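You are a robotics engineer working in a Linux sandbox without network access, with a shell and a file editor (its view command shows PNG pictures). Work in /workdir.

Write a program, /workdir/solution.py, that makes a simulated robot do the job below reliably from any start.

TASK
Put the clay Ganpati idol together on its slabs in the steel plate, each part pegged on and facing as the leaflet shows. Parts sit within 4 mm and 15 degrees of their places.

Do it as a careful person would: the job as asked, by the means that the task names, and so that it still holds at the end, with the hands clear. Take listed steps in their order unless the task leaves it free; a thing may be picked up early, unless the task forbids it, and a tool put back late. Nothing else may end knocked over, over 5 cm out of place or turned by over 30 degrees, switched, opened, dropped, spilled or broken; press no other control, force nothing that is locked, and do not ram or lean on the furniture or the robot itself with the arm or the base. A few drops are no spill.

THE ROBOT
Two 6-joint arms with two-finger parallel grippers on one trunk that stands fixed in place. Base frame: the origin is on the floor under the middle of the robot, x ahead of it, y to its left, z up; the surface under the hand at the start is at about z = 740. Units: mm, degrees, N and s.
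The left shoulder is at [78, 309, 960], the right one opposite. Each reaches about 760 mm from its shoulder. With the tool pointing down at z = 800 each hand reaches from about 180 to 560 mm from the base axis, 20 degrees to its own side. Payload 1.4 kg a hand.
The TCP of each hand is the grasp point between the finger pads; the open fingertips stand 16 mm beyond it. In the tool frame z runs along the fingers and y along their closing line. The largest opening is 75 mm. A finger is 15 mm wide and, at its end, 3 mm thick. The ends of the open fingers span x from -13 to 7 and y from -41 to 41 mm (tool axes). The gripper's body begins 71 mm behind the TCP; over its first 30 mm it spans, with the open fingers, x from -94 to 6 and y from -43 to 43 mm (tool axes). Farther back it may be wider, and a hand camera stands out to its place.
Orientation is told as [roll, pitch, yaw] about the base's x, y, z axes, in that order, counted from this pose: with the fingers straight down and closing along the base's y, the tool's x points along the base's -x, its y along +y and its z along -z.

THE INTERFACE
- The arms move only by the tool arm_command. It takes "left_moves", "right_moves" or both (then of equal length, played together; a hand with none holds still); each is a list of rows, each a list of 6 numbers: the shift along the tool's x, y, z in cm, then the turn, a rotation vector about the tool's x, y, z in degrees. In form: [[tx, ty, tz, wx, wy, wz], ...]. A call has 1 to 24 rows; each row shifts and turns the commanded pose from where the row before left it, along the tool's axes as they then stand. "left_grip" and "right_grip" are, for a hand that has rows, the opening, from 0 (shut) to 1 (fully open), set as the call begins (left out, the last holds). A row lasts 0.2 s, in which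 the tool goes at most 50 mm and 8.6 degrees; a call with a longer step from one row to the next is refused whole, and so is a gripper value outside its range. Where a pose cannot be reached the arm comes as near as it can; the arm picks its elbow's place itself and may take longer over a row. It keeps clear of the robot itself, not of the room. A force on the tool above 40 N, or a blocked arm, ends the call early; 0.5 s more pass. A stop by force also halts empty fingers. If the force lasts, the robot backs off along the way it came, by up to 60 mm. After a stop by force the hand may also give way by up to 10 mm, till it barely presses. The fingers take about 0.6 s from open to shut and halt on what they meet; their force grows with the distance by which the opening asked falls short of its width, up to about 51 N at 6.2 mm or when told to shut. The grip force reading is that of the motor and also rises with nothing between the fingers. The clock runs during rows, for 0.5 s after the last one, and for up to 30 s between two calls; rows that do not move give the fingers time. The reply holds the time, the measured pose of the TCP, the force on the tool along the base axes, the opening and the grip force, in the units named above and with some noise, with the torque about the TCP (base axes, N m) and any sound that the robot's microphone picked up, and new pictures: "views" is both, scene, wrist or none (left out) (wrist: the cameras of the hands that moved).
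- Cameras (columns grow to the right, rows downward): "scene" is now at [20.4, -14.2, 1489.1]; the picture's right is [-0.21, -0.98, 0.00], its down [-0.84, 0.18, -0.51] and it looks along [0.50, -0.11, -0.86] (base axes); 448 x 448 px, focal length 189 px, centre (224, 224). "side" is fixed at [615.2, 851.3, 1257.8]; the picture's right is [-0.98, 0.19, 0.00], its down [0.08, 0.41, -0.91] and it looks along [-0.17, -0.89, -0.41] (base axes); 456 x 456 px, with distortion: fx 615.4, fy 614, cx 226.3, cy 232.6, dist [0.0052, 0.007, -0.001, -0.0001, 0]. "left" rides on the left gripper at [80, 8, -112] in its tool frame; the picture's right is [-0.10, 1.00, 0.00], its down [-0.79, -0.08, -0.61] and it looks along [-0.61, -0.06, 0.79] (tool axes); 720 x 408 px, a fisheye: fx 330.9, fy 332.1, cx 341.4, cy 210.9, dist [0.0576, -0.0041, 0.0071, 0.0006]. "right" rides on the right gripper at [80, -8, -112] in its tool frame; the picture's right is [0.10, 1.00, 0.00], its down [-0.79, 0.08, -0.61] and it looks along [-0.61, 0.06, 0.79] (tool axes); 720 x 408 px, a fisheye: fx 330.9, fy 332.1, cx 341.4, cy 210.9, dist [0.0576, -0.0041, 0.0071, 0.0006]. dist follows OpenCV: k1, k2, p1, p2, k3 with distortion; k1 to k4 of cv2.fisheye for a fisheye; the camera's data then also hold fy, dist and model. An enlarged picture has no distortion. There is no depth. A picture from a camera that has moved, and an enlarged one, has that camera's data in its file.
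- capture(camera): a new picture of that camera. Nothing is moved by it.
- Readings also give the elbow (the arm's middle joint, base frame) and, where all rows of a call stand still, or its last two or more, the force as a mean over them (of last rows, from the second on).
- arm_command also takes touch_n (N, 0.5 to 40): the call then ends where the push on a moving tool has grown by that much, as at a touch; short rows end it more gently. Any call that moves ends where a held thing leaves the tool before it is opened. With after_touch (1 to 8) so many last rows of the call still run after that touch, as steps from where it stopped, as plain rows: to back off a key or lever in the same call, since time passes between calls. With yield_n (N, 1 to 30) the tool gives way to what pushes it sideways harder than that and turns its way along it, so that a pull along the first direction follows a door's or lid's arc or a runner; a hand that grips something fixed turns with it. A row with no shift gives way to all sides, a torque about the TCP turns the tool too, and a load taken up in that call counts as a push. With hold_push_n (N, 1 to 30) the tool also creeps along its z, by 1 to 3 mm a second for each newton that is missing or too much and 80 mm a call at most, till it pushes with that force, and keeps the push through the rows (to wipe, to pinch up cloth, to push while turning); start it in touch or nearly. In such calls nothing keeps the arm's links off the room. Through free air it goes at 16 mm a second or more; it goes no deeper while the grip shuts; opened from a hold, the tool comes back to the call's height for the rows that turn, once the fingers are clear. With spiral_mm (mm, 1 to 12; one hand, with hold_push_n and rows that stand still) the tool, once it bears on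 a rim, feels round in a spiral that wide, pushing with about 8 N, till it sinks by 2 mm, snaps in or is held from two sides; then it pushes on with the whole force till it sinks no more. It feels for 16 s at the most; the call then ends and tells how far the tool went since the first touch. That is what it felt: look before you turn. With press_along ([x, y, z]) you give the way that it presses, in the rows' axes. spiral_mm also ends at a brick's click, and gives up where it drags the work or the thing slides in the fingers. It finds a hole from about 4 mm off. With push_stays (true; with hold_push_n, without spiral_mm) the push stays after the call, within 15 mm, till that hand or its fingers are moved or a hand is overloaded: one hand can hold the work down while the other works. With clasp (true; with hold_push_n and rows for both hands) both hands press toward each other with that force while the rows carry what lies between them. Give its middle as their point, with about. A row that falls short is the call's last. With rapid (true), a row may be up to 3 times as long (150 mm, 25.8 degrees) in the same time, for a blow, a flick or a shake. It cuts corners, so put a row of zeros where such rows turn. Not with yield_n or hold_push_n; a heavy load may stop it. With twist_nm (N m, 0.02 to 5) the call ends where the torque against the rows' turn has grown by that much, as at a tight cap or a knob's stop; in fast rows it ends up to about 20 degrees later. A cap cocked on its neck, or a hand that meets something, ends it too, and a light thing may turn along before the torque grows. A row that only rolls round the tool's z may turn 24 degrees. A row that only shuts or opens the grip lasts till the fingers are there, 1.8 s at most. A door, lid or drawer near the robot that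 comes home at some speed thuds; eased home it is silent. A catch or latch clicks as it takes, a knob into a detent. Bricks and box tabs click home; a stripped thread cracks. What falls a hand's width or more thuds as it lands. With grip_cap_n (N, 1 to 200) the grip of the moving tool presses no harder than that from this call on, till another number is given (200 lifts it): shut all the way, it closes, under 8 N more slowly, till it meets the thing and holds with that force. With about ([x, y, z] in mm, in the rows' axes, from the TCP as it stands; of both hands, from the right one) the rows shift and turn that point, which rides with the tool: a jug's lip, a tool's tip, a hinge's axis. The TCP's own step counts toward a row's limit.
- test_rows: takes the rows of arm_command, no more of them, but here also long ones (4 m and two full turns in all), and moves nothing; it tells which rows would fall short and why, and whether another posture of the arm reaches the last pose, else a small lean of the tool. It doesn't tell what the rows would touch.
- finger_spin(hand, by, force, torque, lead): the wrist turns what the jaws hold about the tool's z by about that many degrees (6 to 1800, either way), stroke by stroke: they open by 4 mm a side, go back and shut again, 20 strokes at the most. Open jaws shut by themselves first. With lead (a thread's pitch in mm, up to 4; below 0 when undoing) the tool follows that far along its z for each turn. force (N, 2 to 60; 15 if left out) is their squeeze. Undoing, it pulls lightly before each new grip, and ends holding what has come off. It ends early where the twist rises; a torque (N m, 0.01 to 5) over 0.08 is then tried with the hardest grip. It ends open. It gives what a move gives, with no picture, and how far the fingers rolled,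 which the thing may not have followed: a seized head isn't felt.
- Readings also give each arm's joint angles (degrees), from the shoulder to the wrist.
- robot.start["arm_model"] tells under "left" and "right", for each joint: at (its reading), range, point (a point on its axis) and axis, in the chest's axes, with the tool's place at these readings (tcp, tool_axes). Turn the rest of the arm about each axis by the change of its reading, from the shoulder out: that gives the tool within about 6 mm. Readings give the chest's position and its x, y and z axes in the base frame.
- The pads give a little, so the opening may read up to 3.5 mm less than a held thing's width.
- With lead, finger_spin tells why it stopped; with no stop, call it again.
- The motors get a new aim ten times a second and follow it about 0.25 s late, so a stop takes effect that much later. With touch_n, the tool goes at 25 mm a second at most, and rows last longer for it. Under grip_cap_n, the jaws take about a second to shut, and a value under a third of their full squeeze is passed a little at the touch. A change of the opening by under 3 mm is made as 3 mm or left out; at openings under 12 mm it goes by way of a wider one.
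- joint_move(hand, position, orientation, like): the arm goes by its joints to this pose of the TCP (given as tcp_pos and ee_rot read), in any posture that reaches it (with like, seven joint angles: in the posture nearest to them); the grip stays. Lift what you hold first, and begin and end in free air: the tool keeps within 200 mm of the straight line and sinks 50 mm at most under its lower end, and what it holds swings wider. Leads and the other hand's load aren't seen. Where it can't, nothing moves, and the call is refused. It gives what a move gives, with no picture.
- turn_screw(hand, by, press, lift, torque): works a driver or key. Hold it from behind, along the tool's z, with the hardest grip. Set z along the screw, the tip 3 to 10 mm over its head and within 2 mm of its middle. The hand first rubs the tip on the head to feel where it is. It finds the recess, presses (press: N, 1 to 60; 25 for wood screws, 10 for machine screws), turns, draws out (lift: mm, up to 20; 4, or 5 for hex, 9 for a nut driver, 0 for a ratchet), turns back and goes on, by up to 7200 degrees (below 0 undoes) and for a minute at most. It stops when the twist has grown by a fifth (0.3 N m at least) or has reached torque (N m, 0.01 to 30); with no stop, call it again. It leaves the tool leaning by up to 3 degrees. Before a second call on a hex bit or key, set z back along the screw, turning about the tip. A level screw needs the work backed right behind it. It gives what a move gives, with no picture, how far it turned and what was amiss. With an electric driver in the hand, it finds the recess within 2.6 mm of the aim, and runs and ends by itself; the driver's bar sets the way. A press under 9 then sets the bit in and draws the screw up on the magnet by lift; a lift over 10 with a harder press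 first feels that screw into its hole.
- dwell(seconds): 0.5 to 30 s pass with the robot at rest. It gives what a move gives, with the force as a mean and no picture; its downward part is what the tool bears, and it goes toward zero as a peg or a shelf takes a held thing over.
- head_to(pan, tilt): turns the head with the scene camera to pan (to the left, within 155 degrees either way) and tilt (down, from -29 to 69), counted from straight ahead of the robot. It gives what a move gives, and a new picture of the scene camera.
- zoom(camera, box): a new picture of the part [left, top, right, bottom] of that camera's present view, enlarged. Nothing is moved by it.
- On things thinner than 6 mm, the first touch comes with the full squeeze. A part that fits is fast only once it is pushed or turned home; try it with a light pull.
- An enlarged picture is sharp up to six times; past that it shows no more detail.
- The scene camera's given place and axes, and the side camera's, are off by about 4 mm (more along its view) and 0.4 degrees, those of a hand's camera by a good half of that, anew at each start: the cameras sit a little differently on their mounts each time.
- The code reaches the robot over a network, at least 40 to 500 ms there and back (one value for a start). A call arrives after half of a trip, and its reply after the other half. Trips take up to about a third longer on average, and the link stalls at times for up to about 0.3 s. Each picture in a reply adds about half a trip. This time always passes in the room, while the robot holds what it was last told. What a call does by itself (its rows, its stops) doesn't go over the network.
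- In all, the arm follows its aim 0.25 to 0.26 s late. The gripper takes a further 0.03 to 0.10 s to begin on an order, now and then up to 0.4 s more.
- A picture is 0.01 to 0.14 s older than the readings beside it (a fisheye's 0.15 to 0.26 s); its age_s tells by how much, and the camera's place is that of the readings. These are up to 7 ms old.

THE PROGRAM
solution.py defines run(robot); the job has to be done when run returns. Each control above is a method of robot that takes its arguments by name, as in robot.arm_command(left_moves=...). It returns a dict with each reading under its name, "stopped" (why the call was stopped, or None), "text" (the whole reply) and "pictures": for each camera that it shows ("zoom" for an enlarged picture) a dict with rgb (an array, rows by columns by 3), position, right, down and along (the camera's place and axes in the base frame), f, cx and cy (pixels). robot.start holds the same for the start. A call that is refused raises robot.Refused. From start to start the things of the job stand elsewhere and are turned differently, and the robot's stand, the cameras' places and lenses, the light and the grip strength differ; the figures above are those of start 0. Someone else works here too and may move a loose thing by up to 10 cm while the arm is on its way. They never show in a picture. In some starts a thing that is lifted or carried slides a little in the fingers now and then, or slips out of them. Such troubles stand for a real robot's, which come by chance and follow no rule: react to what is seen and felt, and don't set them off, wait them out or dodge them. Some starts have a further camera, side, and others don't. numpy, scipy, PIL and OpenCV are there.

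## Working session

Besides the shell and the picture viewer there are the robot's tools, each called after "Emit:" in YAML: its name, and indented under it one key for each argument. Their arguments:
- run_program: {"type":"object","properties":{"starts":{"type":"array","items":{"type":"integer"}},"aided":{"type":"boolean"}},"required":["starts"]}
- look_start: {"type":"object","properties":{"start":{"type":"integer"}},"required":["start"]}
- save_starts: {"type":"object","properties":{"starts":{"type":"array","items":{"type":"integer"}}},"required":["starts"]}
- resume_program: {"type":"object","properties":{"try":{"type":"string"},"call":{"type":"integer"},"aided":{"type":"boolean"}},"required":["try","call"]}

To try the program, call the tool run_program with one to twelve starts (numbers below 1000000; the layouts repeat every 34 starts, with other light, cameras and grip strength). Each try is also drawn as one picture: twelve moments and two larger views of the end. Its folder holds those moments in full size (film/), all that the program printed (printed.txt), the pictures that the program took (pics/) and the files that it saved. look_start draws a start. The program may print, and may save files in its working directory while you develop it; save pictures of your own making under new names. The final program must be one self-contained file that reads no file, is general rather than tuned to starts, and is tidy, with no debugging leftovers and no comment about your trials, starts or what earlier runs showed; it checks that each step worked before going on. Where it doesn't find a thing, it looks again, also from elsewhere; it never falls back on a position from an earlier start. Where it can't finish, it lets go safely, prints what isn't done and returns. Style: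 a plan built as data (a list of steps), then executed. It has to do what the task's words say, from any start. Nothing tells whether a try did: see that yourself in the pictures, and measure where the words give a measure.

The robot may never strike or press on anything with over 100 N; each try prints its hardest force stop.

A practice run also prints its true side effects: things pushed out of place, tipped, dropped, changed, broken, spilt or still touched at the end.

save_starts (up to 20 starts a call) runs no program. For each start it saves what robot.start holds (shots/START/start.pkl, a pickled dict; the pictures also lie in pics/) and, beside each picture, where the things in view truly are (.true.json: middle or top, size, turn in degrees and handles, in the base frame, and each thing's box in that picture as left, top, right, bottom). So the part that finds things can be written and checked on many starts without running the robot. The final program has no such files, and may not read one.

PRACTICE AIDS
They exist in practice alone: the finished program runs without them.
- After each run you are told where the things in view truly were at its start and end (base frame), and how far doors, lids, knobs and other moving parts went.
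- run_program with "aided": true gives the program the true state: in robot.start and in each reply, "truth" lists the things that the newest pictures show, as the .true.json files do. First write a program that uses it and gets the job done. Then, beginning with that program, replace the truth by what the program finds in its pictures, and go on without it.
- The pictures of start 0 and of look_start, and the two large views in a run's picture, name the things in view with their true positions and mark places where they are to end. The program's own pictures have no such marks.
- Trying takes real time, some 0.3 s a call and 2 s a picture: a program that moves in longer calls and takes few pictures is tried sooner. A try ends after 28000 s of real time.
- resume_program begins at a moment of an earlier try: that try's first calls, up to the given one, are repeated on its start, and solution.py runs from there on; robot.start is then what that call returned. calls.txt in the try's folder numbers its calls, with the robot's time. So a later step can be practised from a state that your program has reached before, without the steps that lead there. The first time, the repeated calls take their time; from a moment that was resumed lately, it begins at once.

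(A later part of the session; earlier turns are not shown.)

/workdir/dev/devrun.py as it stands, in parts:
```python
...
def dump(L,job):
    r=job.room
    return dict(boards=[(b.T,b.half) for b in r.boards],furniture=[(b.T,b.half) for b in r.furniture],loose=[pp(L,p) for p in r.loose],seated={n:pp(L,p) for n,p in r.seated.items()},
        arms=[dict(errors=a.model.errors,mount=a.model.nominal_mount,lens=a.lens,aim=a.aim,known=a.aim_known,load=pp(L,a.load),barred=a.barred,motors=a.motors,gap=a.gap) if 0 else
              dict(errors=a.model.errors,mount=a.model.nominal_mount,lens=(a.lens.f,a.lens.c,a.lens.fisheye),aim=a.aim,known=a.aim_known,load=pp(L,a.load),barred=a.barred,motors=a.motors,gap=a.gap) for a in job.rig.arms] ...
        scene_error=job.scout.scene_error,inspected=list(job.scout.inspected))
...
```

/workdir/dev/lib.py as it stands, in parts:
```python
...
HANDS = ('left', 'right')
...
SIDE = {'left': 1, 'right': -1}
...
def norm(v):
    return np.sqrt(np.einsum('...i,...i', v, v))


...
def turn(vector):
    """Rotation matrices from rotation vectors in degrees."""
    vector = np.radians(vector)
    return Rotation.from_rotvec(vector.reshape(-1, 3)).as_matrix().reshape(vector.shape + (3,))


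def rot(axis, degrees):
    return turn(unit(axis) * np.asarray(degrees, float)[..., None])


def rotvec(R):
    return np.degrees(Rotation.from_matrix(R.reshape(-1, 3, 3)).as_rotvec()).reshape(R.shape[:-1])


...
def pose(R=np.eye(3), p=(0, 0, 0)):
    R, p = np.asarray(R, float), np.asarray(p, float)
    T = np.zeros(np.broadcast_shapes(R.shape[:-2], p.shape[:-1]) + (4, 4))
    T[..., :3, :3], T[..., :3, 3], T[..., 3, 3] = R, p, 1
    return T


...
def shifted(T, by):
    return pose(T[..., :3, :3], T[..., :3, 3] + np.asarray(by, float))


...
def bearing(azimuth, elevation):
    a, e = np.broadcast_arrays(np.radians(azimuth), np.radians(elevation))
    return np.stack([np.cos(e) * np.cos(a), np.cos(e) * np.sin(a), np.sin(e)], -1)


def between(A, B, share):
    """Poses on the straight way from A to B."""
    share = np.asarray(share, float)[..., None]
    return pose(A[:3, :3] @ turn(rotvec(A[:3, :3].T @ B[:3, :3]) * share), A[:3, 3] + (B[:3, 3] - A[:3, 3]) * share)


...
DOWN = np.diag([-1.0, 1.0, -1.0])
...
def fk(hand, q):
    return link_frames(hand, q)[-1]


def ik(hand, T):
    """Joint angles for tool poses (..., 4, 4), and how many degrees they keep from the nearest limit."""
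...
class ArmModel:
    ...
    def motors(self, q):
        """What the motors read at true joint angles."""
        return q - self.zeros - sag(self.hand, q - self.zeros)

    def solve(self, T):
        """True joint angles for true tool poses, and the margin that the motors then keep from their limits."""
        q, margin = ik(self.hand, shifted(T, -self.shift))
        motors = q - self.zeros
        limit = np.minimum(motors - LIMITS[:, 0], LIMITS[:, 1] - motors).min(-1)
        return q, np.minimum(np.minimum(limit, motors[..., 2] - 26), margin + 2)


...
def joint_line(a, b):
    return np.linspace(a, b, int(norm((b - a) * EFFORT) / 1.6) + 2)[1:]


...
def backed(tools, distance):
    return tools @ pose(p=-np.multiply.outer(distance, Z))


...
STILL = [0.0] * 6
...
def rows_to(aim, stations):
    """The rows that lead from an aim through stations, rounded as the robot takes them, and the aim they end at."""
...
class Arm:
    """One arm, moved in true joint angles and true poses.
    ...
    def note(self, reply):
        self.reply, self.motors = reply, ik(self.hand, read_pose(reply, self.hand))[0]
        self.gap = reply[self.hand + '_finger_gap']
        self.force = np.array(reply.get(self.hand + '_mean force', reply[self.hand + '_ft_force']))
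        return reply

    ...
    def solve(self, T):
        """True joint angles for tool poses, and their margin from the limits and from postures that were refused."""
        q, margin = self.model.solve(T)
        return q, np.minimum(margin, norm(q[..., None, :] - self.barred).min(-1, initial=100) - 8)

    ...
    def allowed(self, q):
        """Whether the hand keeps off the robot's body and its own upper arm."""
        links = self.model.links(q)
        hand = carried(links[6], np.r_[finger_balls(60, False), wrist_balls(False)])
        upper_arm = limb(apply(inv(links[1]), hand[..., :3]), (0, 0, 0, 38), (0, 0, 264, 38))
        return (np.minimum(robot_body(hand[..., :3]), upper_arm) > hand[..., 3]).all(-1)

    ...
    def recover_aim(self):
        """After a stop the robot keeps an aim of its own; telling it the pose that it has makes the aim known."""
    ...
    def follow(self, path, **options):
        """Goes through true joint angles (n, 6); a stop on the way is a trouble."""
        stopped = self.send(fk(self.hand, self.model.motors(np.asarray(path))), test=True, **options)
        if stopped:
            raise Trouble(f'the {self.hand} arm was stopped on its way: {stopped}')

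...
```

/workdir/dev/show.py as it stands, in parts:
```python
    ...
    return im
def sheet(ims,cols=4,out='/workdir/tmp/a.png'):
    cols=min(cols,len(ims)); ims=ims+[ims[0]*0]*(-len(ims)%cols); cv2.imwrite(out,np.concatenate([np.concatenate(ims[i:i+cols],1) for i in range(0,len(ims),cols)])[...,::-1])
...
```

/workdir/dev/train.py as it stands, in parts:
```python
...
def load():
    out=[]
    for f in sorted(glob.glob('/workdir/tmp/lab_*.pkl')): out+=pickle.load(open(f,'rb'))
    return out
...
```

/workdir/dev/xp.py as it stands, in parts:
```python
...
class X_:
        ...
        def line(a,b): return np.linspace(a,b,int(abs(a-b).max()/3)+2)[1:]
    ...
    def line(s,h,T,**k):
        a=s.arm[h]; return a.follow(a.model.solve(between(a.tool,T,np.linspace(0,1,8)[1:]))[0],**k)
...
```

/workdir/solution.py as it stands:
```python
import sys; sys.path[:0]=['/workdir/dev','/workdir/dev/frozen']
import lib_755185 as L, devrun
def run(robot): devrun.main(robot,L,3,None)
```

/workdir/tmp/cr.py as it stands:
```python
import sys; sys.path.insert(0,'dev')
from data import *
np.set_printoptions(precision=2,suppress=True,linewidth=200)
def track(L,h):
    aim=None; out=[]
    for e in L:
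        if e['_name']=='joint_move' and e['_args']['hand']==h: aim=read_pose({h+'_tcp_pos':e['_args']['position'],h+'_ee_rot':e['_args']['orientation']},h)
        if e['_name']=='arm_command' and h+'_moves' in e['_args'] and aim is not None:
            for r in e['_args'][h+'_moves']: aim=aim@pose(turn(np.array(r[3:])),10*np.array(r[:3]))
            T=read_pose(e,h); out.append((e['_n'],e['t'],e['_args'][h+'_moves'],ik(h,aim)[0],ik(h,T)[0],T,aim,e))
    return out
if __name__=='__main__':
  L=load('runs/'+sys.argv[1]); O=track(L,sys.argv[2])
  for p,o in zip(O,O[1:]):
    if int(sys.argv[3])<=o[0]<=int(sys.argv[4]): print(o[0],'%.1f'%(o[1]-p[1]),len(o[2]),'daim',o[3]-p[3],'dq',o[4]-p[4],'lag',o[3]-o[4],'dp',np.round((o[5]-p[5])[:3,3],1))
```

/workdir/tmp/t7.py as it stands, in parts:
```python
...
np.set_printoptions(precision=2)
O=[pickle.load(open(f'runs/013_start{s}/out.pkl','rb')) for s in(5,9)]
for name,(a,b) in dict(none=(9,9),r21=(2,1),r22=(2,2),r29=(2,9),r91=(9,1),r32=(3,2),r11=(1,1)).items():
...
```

```bash
cd /workdir && cat > tmp/cr4.py <<'E'
from cr import *
import glob
D=[]
for d in sorted(glob.glob('runs/'+sys.argv[1]+'*')):
  L=load(d)
  for h in HANDS:
    O=track(L,h)
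    for p,o in zip(O,O[1:]):
        if np.any(o[2]) and o[4][2]>55 and abs(o[3]-o[4]).max()<3: D.append((o[3]-p[4],o[3]-o[4],len(o[2])))
print(len(D)); ims=[]
for j in range(6):
    im=np.full((260,500,3),255,np.uint8); cv2.line(im,(0,130),(500,130),(180,)*3); cv2.line(im,(250,0),(250,260),(180,)*3)
    for k in(-1,-.5,.5,1): cv2.line(im,(0,int(130-k*120)),(500,int(130-k*120)),(225,)*3)
    cv2.line(im,(250-120,250),(250+120,10),(200,)*3)
    for x,y,n in D:
        u=x[j] if abs(x[j])<1.5 else np.sign(x[j])*(1.5+.12*np.log(abs(x[j])/1.5)); cv2.circle(im,(int(250+120*u),int(130-120*y[j])),2,(255,0,0) if n<3 else (0,0,255),-1)
    cv2.putText(im,'j%d'%(j+1),(5,20),0,.6,(0,0,0)); ims.append(im)
cv2.imwrite('tmp/a.png',np.concatenate([np.concatenate(ims[:3],1),np.concatenate(ims[3:],1)])[...,::-1])
E
python tmp/cr4.py 015
```

```text
389
```

View /workdir/tmp/a.png

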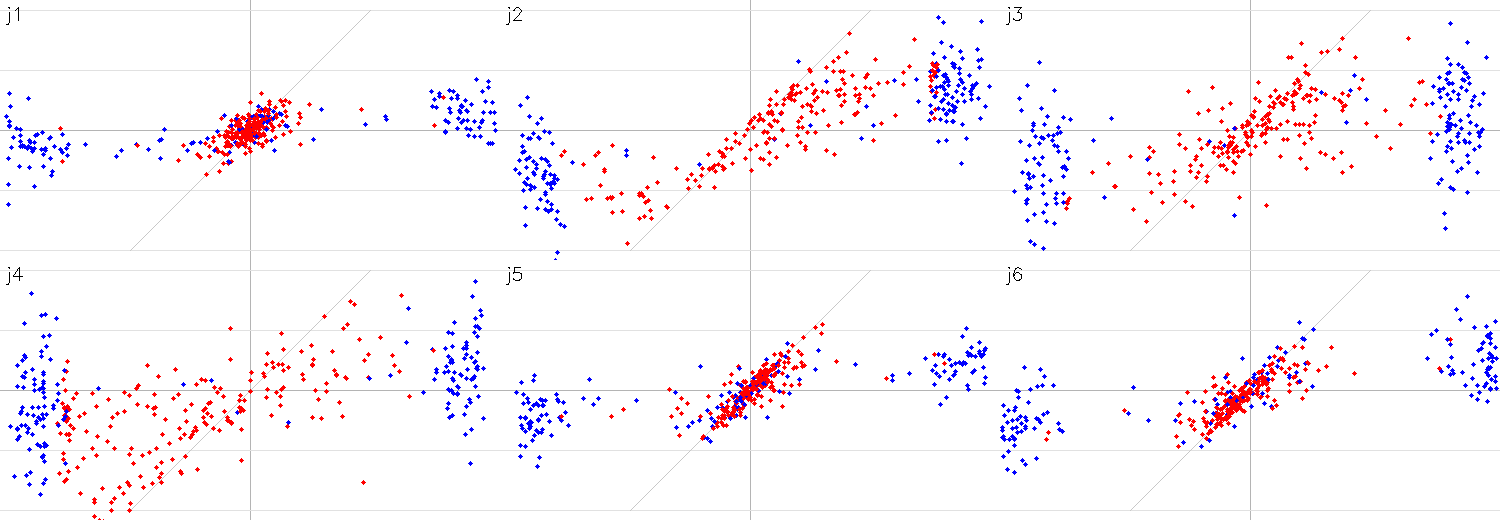

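```bash
cd /workdir && cat > tmp/cr5.py <<'E'
from cr import *
import glob
R=[]
for d in sorted(glob.glob('runs/'+sys.argv[1]+'*')):
  L=load(d)
  for h in HANDS:
    O=track(L,h)
    for p,o in zip(O,O[1:]):
        if len(o[2])>3 and np.any(o[2]) and abs(o[3]-o[4]).max()<3:
            a=o[6].copy()
            for r in o[2][::-1][:2]: a=a@inv(pose(turn(np.array(r[3:])),10*np.array(r[:3])))
            v=o[3]-ik(h,a)[0]; R.append((h,o[3]-o[4],v,o[4],(o[6]-o[5])[:3,3],d,o[0]))
lag=np.array([r[1] for r in R]); v=np.array([r[2] for r in R]); q=np.array([r[3] for r in R]); S=np.tanh(v/.3)
res=[]
for j in range(6):
    A=np.c_[S[:,j],np.ones(len(S))]; c=np.linalg.lstsq(A,lag[:,j],rcond=None)[0]; res.append(lag[:,j]-A@c); print(j+1,c,'sd',res[-1].std().round(2))
res=np.array(res).T; print(np.corrcoef(res.T))
C=[]
for r,e in zip(R,res):
    T0,T1=fk(r[0],r[3]),fk(r[0],r[3]+e); C.append(np.r_[(T1-T0)[:3,3],rotvec((T1@inv(T0))[:3,:3])])
C=np.array(C); print('cart sd',C.std(0)); print(np.corrcoef(C.T))
for a,b in((40,65),(65,85),(85,105),(105,160)): k=(q[:,2]>a)&(q[:,2]<b); print(a,k.sum(),res[k].std(0),C[k].std(0))
E
python tmp/cr5.py 015
```

```text
1 [ 0.14 -0.  ] sd 0.13
2 [ 0.34 -0.02] sd 0.27
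3 [ 0.2  -0.12] sd 0.45
4 [0.15 0.05] sd 0.35
5 [0.23 0.01] sd 0.13
6 [0.25 0.  ] sd 0.19
[[ 1.    0.15 -0.15  0.12 -0.48  0.59]
 [ 0.15  1.   -0.64  0.52 -0.1  -0.03]
 [-0.15 -0.64  1.   -0.79  0.06 -0.04]
 [ 0.12  0.52 -0.79  1.   -0.06  0.05]
 [-0.48 -0.1   0.06 -0.06  1.   -0.39]
 [ 0.59 -0.03 -0.04  0.05 -0.39  1.  ]]
cart sd [1.13 0.95 1.64 0.2  0.24 0.13]
[[ 1.    0.29  0.45  0.3  -0.62  0.05]
 [ 0.29  1.    0.34  0.45 -0.29  0.03]
 [ 0.45  0.34  1.    0.47 -0.63 -0.06]
 [ 0.3   0.45  0.47  1.   -0.51  0.02]
 [-0.62 -0.29 -0.63 -0.51  1.    0.09]
 [ 0.05  0.03 -0.06  0.02  0.09  1.  ]]
40 20 [0.09 0.32 0.44 0.36 0.1  0.17] [1.05 1.42 2.62 0.32 0.33 0.12]
65 35 [0.13 0.23 0.4  0.39 0.13 0.2 ] [0.84 1.02 1.4  0.16 0.26 0.12]
85 46 [0.16 0.21 0.33 0.24 0.12 0.19] [1.35 0.94 1.26 0.18 0.22 0.12]
105 44 [0.13 0.21 0.29 0.27 0.16 0.17] [1.16 0.68 1.07 0.16 0.19 0.15]
```

```bash
cd /workdir && cat runs/013_start5/solution.py | cut -c1-260; cut -c1-200 runs/013_start5/say.txt | head -40
```

```text
import sys; sys.path.insert(0,'/workdir/dev')
from xp import *
import pickle
def run(robot):
    x=X_(robot,3); r=x.r; g=x.rng; out=[]
    for h in HANDS: x.go(h,pose(rot(Z,SIDE[h]*-70)@DOWN,(440,SIDE[h]*230,950)),still=3)
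    c={h:ik(h,x.arm[h].aim)[0] for h in HANDS}
    def step(tag,dqs):
        k={}
        for h in HANDS:
            Q=c[h]+np.cumsum(np.r_[np.zeros((1,6)),dqs],0); T=fk(h,Q); s=inv(T[:-1])@T[1:]; k[h+'_moves']=np.c_[s[:,:3,3]/10,rotvec(s[:,:3,:3])].tolist(); c[h]=Q[-1]
        rep=robot.arm_command(**k); out.append((tag,[c[h] for h in HANDS],[ik(h,read_pose(rep,h))[0] for h in HANDS],rep['t']))
    E=np.eye(6)
    for j in range(5):
        for sg in(1,-1):
            for _ in range(28): step(('ramp',j),[E[j]*sg*(.06 if j in(0,) else .09)])
    for _ in range(8): step('still',[E[0]*0]*2)
    for mode in('plain','slow','dither','dither2'):
        for _ in range(22):
            d=g.normal(0,1,6)*[.2,.4,.4,.6,.4,.4]
            if mode=='plain': rows=[d]
            if mode=='slow': rows=[d/10]*10
            if mode=='dither': rows=np.diff([E[0]*0]+[d+np.array([.3,.9,.9,.9,.6,.6])*(-1)**k*(1-k/10) for k in range(11)],axis=0)
            if mode=='dither2': rows=np.diff([E[0]*0]+[d+np.array([.3,.9,.9,.9,.6,.6])*np.sin(k*np.pi/2+.78)*1.41*(1-k/20) for k in range(21)],axis=0)
            step(mode,list(rows)+[E[0]*0]*2)
    for _ in range(5):
        for sg in(1,-1): step('j2',[E[1]*sg*.25]*6+[E[0]*0]*2)
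    pickle.dump(out,open('out.pkl','wb'))cut: runs/013_start5/say.txt: No such file or directory
```

```bash
cd /workdir && cat > tmp/cr6.py <<'E'
from cr import *
ims=[]
for s in (5,):
  out=pickle.load(open(f'runs/013_start{s}/out.pkl','rb'))
  for k,h in enumerate(HANDS):
    C=np.array([o[1][k] for o in out]); Q=np.array([o[2][k] for o in out]); e=(fk(h,Q)-fk(h,C))[:,:3,3]; lag=C-Q
    im=np.full((560,1500,3),255,np.uint8); x=np.arange(len(Q))*3.9
    for i in range(3): cv2.line(im,(0,45+i*70),(1500,45+i*70),(200,)*3); cv2.polylines(im,[np.int32(np.c_[x,45+i*70-e[:,i]*10])],False,(0,0,255))
    for j in range(5): cv2.line(im,(0,260+j*65),(1500,260+j*65),(200,)*3); cv2.polylines(im,[np.int32(np.c_[x,260+j*65-lag[:,j]*50])],False,(255,0,0))
    for i,o in enumerate(out):
        if i==0 or o[0]!=out[i-1][0]: cv2.putText(im,str(o[0]),(int(x[i]),12),0,.4,(0,0,0)); cv2.line(im,(int(x[i]),0),(int(x[i]),560),(200,)*3)
    ims.append(im)
cv2.imwrite('tmp/a.png',ims[1][...,::-1])
E
python tmp/cr6.py
```

```text
(no output)
```

View /workdir/tmp/a.png

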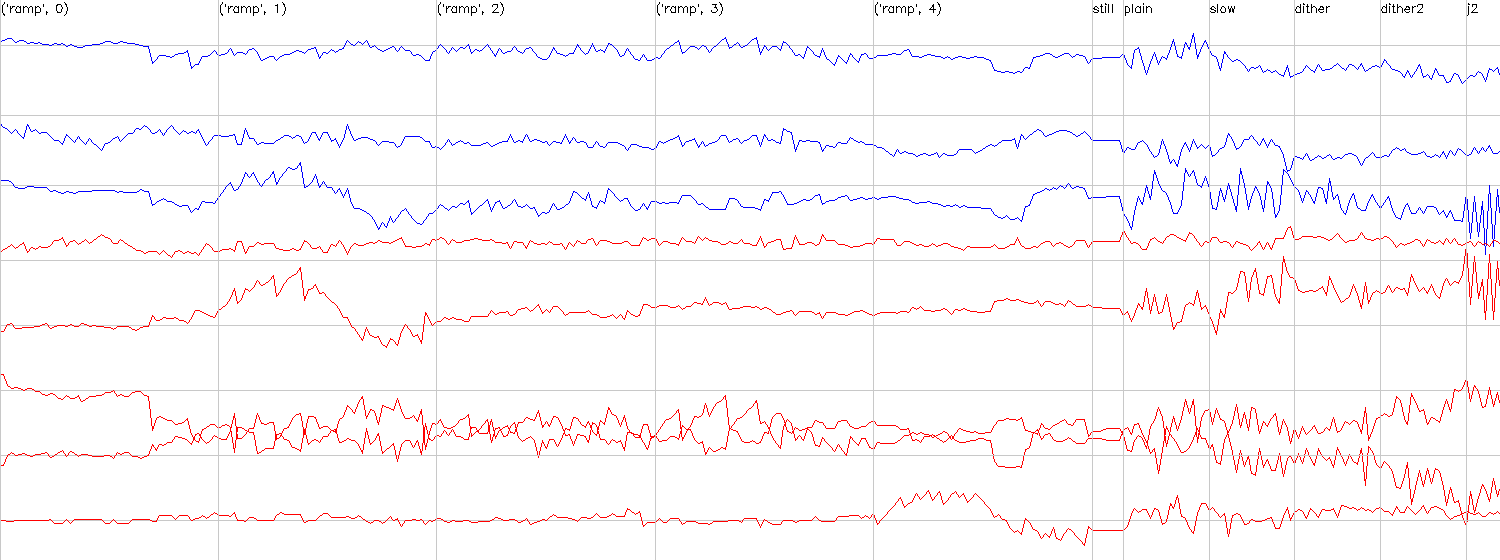

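```bash
cd /workdir && cat > solution.py <<'E'
import sys; sys.path.insert(0,'/workdir/dev')
from lib import *
import pickle
D=np.array([.14,.42,.28,.2,.23,.25])
#      step rows still ff gain dither
MODES=[(2,1,0,0,.75,0),(2,1,0,1,0,0),(2,1,1,1,.3,0),(2,4,0,1,.3,0),(2,5,0,0,.3,1),(4,2,0,1,.3,0),(2,5,0,0,.5,2),(2,3,0,1,.5,3)]
def run(robot):
    A=[Arm(robot,h) for h in HANDS]; g=np.random.default_rng(int(abs(robot.start['left_tcp_pos'][0])*10)); out=[]
    for a in A: a.recover_aim()
    def both(aims,still):
        k={}
        for a,S in zip(A,aims): rows,a.aim=rows_to(a.aim,S); k[a.hand+'_moves']=rows+[STILL]*still
        r=robot.arm_command(**k)
        for a in A: a.note(r)
    for rep in range(3):
      tools=[]
      for a in A:
        while True:
            T=pose(rot(bearing(g.uniform(0,360),0),g.uniform(0,45))@rot(Z,g.uniform(-180,180))@DOWN,(g.uniform(400,600),SIDE[a.hand]*g.uniform(190,330),g.uniform(960,980)))
            q,m=a.solve(np.array([T,shifted(T,40*Z),backed(T,30)]))
            if m.min()>5 and q[:,2].min()>[50,65,80][rep] and q[0,2]<[65,85,120][rep] and (fk(a.hand,joint_line(a.q,q[1]))[:,2,3]>935).all() and a.allowed(joint_line(a.q,q[1])).all(): break
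        a.follow(joint_line(a.q,q[1])); tools.append(T)
      for mi in g.permutation(len(MODES)):
        step,n,still,ff,gain,dith=MODES[mi]
        for a,T in zip(A,tools): a.follow(joint_line(a.q,a.solve(shifted(T,[*g.normal(0,4,2),40]))[0]))
        both([[between(a.aim,fk(a.hand,a.model.motors(a.solve(shifted(T,22*Z))[0])),s) for s in(.5,.9,1)] for a,T in zip(A,tools)],1)
        bias=np.zeros((2,6))
        for phase,S in(('down',np.arange(22-step,3,-step)),('back',np.arange(step,13,step))):
            if phase=='back': tools0=[a.tool for a in A]
            for k,s in enumerate(S):
                aims=[]; goals=[]
                for i,(a,T) in enumerate(zip(A,tools)):
                    way=-Z if phase=='down' else -tools0[i][:3,2]; G=shifted(T,s*Z) if phase=='down' else shifted(tools0[i],s*way)
                    q=a.solve(G)[0]; v=a.solve(shifted(G,10*way))[0]-q; m=a.model.motors(q)+bias[i]+ff*D*np.tanh(v/D*1.5); m0=ik(a.hand,a.aim)[0]
                    if dith==0: Q=np.linspace(m0,m,n+1)[1:]
                    elif dith==1: Q=m+np.outer([1.5,-1.1,.7,-.35,0],D*np.sign(v))
                    elif dith==2: Q=m+np.outer([2,-1.5,1,-.5,0],D*[1,1,-1,1,1,1]*np.sign(v[1]))
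                    else: Q=m0+np.outer([.9,.98,1],m-m0)
                    aims.append(fk(a.hand,Q)); goals.append((G,way))
                both(aims,still)
                for i,(a,(G,way)) in enumerate(zip(A,goals)):
                    e=(a.tool-G)[:3,3]; miss=a.solve(G)[0]-a.q; bias[i]+=gain*miss
                    out.append((rep,mi,phase,k,i,e@way,e-(e@way)*way,miss,a.lag,a.q,a.reply['t']))
    pickle.dump(out,open('out.pkl','wb'))
E
```

```text
(no output)
```

Emit:
run_program:
  starts: [5,9,13]

```text
start 5: the program ran to its end; ended at 556 s after 478 calls; force stops 0; side effects: none; picture: runs/016_start5/film.png
truly, at the start (base frame, mm): idol base middle [427.0, -147.0, 760.0], turned -88.0 degrees; belly ball middle [428.0, 90.0, 780.0], turned -90.0 degrees; chest piece middle [459.0, -457.0, 773.0], turned 90.0 degrees; right leg middle [298.0, 97.0, 769.0], turned 148.0 degrees; blessing arm middle [347.0, 341.0, 764.0], turned -73.0 degrees; bolster middle [479.0, 305.0, 757.0], turned 96.0 degrees; ear middle [223.0, 214.0, 750.0], turned -137.0 degrees; left leg middle [281.0, -399.0, 769.0], turned -21.0 degrees; open-handed arm middle [302.0, -481.0, 776.0], turned -90.0 degrees; bolster middle [302.0, -529.0, 763.0], turned -21.0 degrees; ear middle [351.0, -538.0, 773.0], turned -95.0 degrees; elephant head middle [559.0, 152.0, 778.0], turned -78.0 degrees; trunk middle [551.0, 252.0, 763.0], turned 74.0 degrees; crown middle [523.0, -360.0, 774.0], turned -90.0 degrees; little modak middle [252.0, -516.0, 763.0], turned -99.0 degrees; little mouse middle [375.0, 195.0, 761.0], turned -158.0 degrees
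truly, at the end (base frame, mm): idol base middle [427.0, -147.0, 760.0], turned -88.0 degrees; belly ball middle [428.0, 90.0, 780.0], turned -90.0 degrees; chest piece middle [459.0, -457.0, 773.0], turned 90.0 degrees; right leg middle [298.0, 97.0, 769.0], turned 148.0 degrees; blessing arm middle [347.0, 341.0, 764.0], turned -73.0 degrees; bolster middle [479.0, 305.0, 757.0], turned 96.0 degrees; ear middle [223.0, 214.0, 750.0], turned -137.0 degrees; left leg middle [281.0, -399.0, 769.0], turned -21.0 degrees; open-handed arm middle [302.0, -481.0, 776.0], turned -90.0 degrees; bolster middle [302.0, -529.0, 763.0], turned -21.0 degrees; ear middle [351.0, -538.0, 773.0], turned -95.0 degrees; elephant head middle [559.0, 152.0, 778.0], turned -78.0 degrees; trunk middle [551.0, 252.0, 763.0], turned 74.0 degrees; crown middle [523.0, -360.0, 774.0], turned -90.0 degrees; little modak middle [252.0, -516.0, 763.0], turned -99.0 degrees; little mouse middle [375.0, 195.0, 761.0], turned -158.0 degrees

start 9: the program ran to its end; ended at 587 s after 472 calls; force stops 0; side effects: none; picture: runs/016_start9/film.png
truly, at the start (base frame, mm): idol base middle [433.0, -140.0, 760.0], turned -90.0 degrees; belly ball middle [428.0, 90.0, 780.0], turned -90.0 degrees; chest piece middle [412.0, -381.0, 773.0], turned 6.0 degrees; right leg middle [290.0, 125.0, 769.0], turned -77.0 degrees; blessing arm middle [284.0, 232.0, 776.0], turned -67.0 degrees; bolster middle [400.0, 332.0, 751.0], turned 57.0 degrees; ear middle [268.0, 366.0, 745.0], turned 46.0 degrees; left leg middle [311.0, -376.0, 769.0], turned -95.0 degrees; open-handed arm middle [307.0, -471.0, 776.0], turned -89.0 degrees; bolster middle [406.0, -486.0, 763.0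], turned -5.0 degrees; ear middle [483.0, -519.0, 773.0], turned -109.0 degrees; elephant head middle [539.0, 141.0, 778.0], turned 104.0 degrees; trunk middle [631.0, 272.0, 756.0], turned 132.0 degrees; crown middle [527.0, -346.0, 774.0], turned -89.0 degrees; little modak middle [331.0, -556.0, 763.0], turned 106.0 degrees; little mouse middle [411.0, 270.0, 761.0], turned 57.0 degrees
truly, at the end (base frame, mm): idol base middle [433.0, -140.0, 760.0], turned -90.0 degrees; belly ball middle [428.0, 90.0, 780.0], turned -90.0 degrees; chest piece middle [412.0, -381.0, 773.0], turned 6.0 degrees; right leg middle [290.0, 125.0, 769.0], turned -77.0 degrees; blessing arm middle [284.0, 232.0, 776.0], turned -67.0 degrees; bolster middle [400.0, 332.0, 751.0], turned 57.0 degrees; ear middle [268.0, 366.0, 745.0], turned 46.0 degrees; left leg middle [311.0, -376.0, 769.0], turned -95.0 degrees; open-handed arm middle [307.0, -471.0, 776.0], turned -89.0 degrees; bolster middle [406.0, -486.0, 763.0], turned -5.0 degrees; ear middle [483.0, -519.0, 773.0], turned -109.0 degrees; elephant head middle [539.0, 141.0, 778.0], turned 104.0 degrees; trunk middle [631.0, 272.0, 756.0], turned 132.0 degrees; crown middle [527.0, -346.0, 774.0], turned -89.0 degrees; little modak middle [331.0, -556.0, 763.0], turned 106.0 degrees; little mouse middle [411.0, 270.0, 761.0], turned 57.0 degrees

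start 13: the program ran to its end; ended at 495 s after 474 calls; force stops 0; side effects: none; picture: runs/016_start13/film.png
truly, at the start (base frame, mm): idol base middle [422.0, -149.0, 760.0], turned -91.0 degrees; belly ball middle [428.0, 90.0, 780.0], turned -90.0 degrees; chest piece middle [428.0, -385.0, 773.0], turned -78.0 degrees; right leg middle [268.0, 84.0, 769.0], turned 159.0 degrees; blessing arm middle [406.0, 272.0, 776.0], turned 175.0 degrees; bolster middle [369.0, 349.0, 751.0], turned 153.0 degrees; ear middle [280.0, 248.0, 773.0], turned -142.0 degrees; left leg middle [300.0, -369.0, 769.0], turned 6.0 degrees; open-handed arm middle [302.0, -481.0, 776.0], turned -90.0 degrees; bolster middle [396.0, -491.0, 763.0], turned -119.0 degrees; ear middle [453.0, -520.0, 773.0], turned -90.0 degrees; elephant head middle [505.0, 60.0, 778.0], turned -3.0 degrees; trunk middle [517.0, 169.0, 771.0], turned -41.0 degrees; crown middle [523.0, -360.0, 774.0], turned -90.0 degrees; little modak middle [383.0, -548.0, 763.0], turned -11.0 degrees; little mouse middle [283.0, 361.0, 749.0], turned -58.0 degrees
truly, at the end (base frame, mm): idol base middle [422.0, -149.0, 760.0], turned -91.0 degrees; belly ball middle [428.0, 90.0, 780.0], turned -90.0 degrees; chest piece middle [428.0, -385.0, 773.0], turned -78.0 degrees; right leg middle [268.0, 84.0, 769.0], turned 159.0 degrees; blessing arm middle [406.0, 272.0, 776.0], turned 175.0 degrees; bolster middle [369.0, 349.0, 751.0], turned 153.0 degrees; ear middle [280.0, 248.0, 773.0], turned -142.0 degrees; left leg middle [300.0, -369.0, 769.0], turned 6.0 degrees; open-handed arm middle [302.0, -481.0, 776.0], turned -90.0 degrees; bolster middle [396.0, -491.0, 763.0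], turned -119.0 degrees; ear middle [453.0, -520.0, 773.0], turned -90.0 degrees; elephant head middle [505.0, 60.0, 778.0], turned -3.0 degrees; trunk middle [517.0, 169.0, 771.0], turned -41.0 degrees; crown middle [523.0, -360.0, 774.0], turned -90.0 degrees; little modak middle [383.0, -548.0, 763.0], turned -11.0 degrees; little mouse middle [283.0, 361.0, 749.0], turned -58.0 degrees
```

```bash
cd /workdir && cat > tmp/cr7.py <<'E'
from cr import *
import glob
O=[(f,*o) for f in sorted(glob.glob('runs/'+sys.argv[1]+'*/out.pkl')) for o in pickle.load(open(f,'rb'))]
for mi in sorted({o[2] for o in O}):
    s='%d'%mi
    for rep in range(3):
        d=[o for o in O if o[2]==mi and o[1]==rep and o[3]=='down' and o[4]>=(3 if mi!=5 else 2)]; b=[o for o in O if o[2]==mi and o[1]==rep and o[3]=='back']
        s+=' | down lat %.2f (max %.1f) along %.2f; back lat %.2f (max %.1f)'%(np.sqrt(np.mean([o[7]@o[7] for o in d])),max(norm(o[7]) for o in d),np.std([o[6] for o in d]),np.sqrt(np.mean([o[7]@o[7] for o in b])),max(norm(o[7]) for o in b))
    print(s)
for mi in (1,4):
  for f in sorted({o[0] for o in O})[:2]:
    print(mi,[ (np.round(o[7][:2],1).tolist(),round(float(o[6]),1)) for o in O if o[0]==f and o[2]==mi and o[1]==1 and o[3]=='down' and o[5]==0])
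E
python tmp/cr7.py 016
```

```text
0 | down lat 1.14 (max 2.4) along 1.92; back lat 1.15 (max 2.6) | down lat 0.95 (max 2.3) along 1.42; back lat 1.24 (max 2.5) | down lat 0.84 (max 1.6) along 1.04; back lat 1.30 (max 2.4)
1 | down lat 1.63 (max 3.2) along 0.85; back lat 1.50 (max 3.2) | down lat 1.14 (max 2.4) along 1.86; back lat 1.23 (max 2.6) | down lat 0.91 (max 1.7) along 1.04; back lat 0.83 (max 1.8)
2 | down lat 0.85 (max 2.9) along 1.23; back lat 1.30 (max 3.0) | down lat 0.74 (max 1.3) along 0.76; back lat 1.08 (max 2.7) | down lat 0.63 (max 1.2) along 0.89; back lat 1.95 (max 3.6)
3 | down lat 0.70 (max 1.5) along 0.94; back lat 1.30 (max 3.1) | down lat 0.78 (max 1.8) along 0.95; back lat 1.41 (max 2.8) | down lat 0.62 (max 2.0) along 0.86; back lat 1.72 (max 4.5)
4 | down lat 0.73 (max 2.1) along 1.31; back lat 1.02 (max 2.2) | down lat 0.80 (max 1.8) along 1.13; back lat 0.99 (max 2.5) | down lat 0.84 (max 2.1) along 0.80; back lat 0.99 (max 2.1)
5 | down lat 1.08 (max 1.6) along 0.89; back lat 1.49 (max 2.8) | down lat 0.68 (max 1.4) along 0.94; back lat 1.34 (max 2.3) | down lat 0.78 (max 1.3) along 0.62; back lat 1.73 (max 2.9)
6 | down lat 0.89 (max 1.8) along 1.02; back lat 1.47 (max 3.1) | down lat 0.99 (max 2.3) along 0.84; back lat 1.14 (max 2.1) | down lat 0.89 (max 1.9) along 1.05; back lat 1.01 (max 3.0)
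7 | down lat 0.78 (max 2.1) along 1.43; back lat 1.14 (max 2.3) | down lat 0.75 (max 1.8) along 1.08; back lat 1.50 (max 3.7) | down lat 0.64 (max 1.6) along 0.74; back lat 1.53 (max 3.2)
1 [([-0.8, -1.2], 2.2), ([-1.4, -1.4], 2.8), ([-1.4, -1.3], 1.5), ([-1.2, -2.0], 1.5), ([-0.5, -1.6], 1.3), ([-0.9, -1.3], 2.0), ([-0.6, -1.5], 2.3), ([-0.6, -0.8], 2.5), ([-1.2, -0.8], 2.7)]
1 [([-1.7, 0.7], -1.5), ([-0.9, -0.6], -2.9), ([-1.0, -2.0], -1.7), ([-0.7, 0.5], -0.7), ([-0.4, -0.5], -0.8), ([-0.7, -1.6], -0.2), ([-0.8, -0.6], 0.7), ([-0.9, 0.3], 1.0), ([-0.7, 0.9], 1.2)]
4 [([0.2, -0.6], 0.5), ([-0.8, -0.6], 0.3), ([-0.6, -0.5], -0.3), ([0.2, 0.0], -0.3), ([0.4, 0.1], -0.6), ([0.0, -0.7], -0.5), ([-0.8, 0.6], 0.6), ([0.3, -0.1], -0.5), ([-0.4, 0.3], 1.7)]
4 [([0.0, 1.8], 0.8), ([0.1, 0.2], 0.5), ([0.7, 0.4], -0.1), ([-0.3, 0.2], 0.1), ([0.1, 0.2], -0.6), ([-0.1, -0.7], -0.5), ([-0.1, -0.9], 1.4), ([0.9, -0.3], -2.3), ([-1.1, -0.7], 2.1)]
```

```bash
cd /workdir && wc -l src/*.py dev/*.py
```

```text
   104 src/10_geometry.py
   111 src/20_kinematics.py
    84 src/30_camera.py
   172 src/40_solids.py
   127 src/42_shapes.py
    67 src/43_parts.py
    69 src/44_outlines.py
   179 src/46_fit.py
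   146 src/48_survey.py
   124 src/49_recognise.py
    86 src/50_pegs.py
   201 src/52_room.py
   151 src/54_grasps.py
   192 src/60_arm.py
   159 src/62_routes.py
   115 src/70_moving.py
   178 src/72_looking.py
   133 src/74_handling.py
   111 src/75_seating.py
    79 src/76_job.py
   252 src/99_weights.py
    64 dev/calib0.py
    17 dev/calib1.py
    38 dev/calib2.py
    50 dev/calib3.py
    37 dev/calib4.py
    18 dev/calib5.py
    29 dev/calib6.py
    41 dev/cam.py
    26 dev/data.py
    69 dev/devrun.py
    30 dev/extract.py
    83 dev/harness.py
    38 dev/inhand.py
   114 dev/kin.py
    22 dev/lab007.py
    20 dev/lab012.py
    62 dev/lab2.py
    77 dev/label.py
  2876 dev/lib.py
    34 dev/lying.py
    16 dev/mont.py
     6 dev/pack.py
    15 dev/plot.py
    20 dev/rec.py
    30 dev/refit.py
   104 dev/shapefit.py
    28 dev/show.py
    99 dev/train.py
    88 dev/xp.py
  6991 total
```

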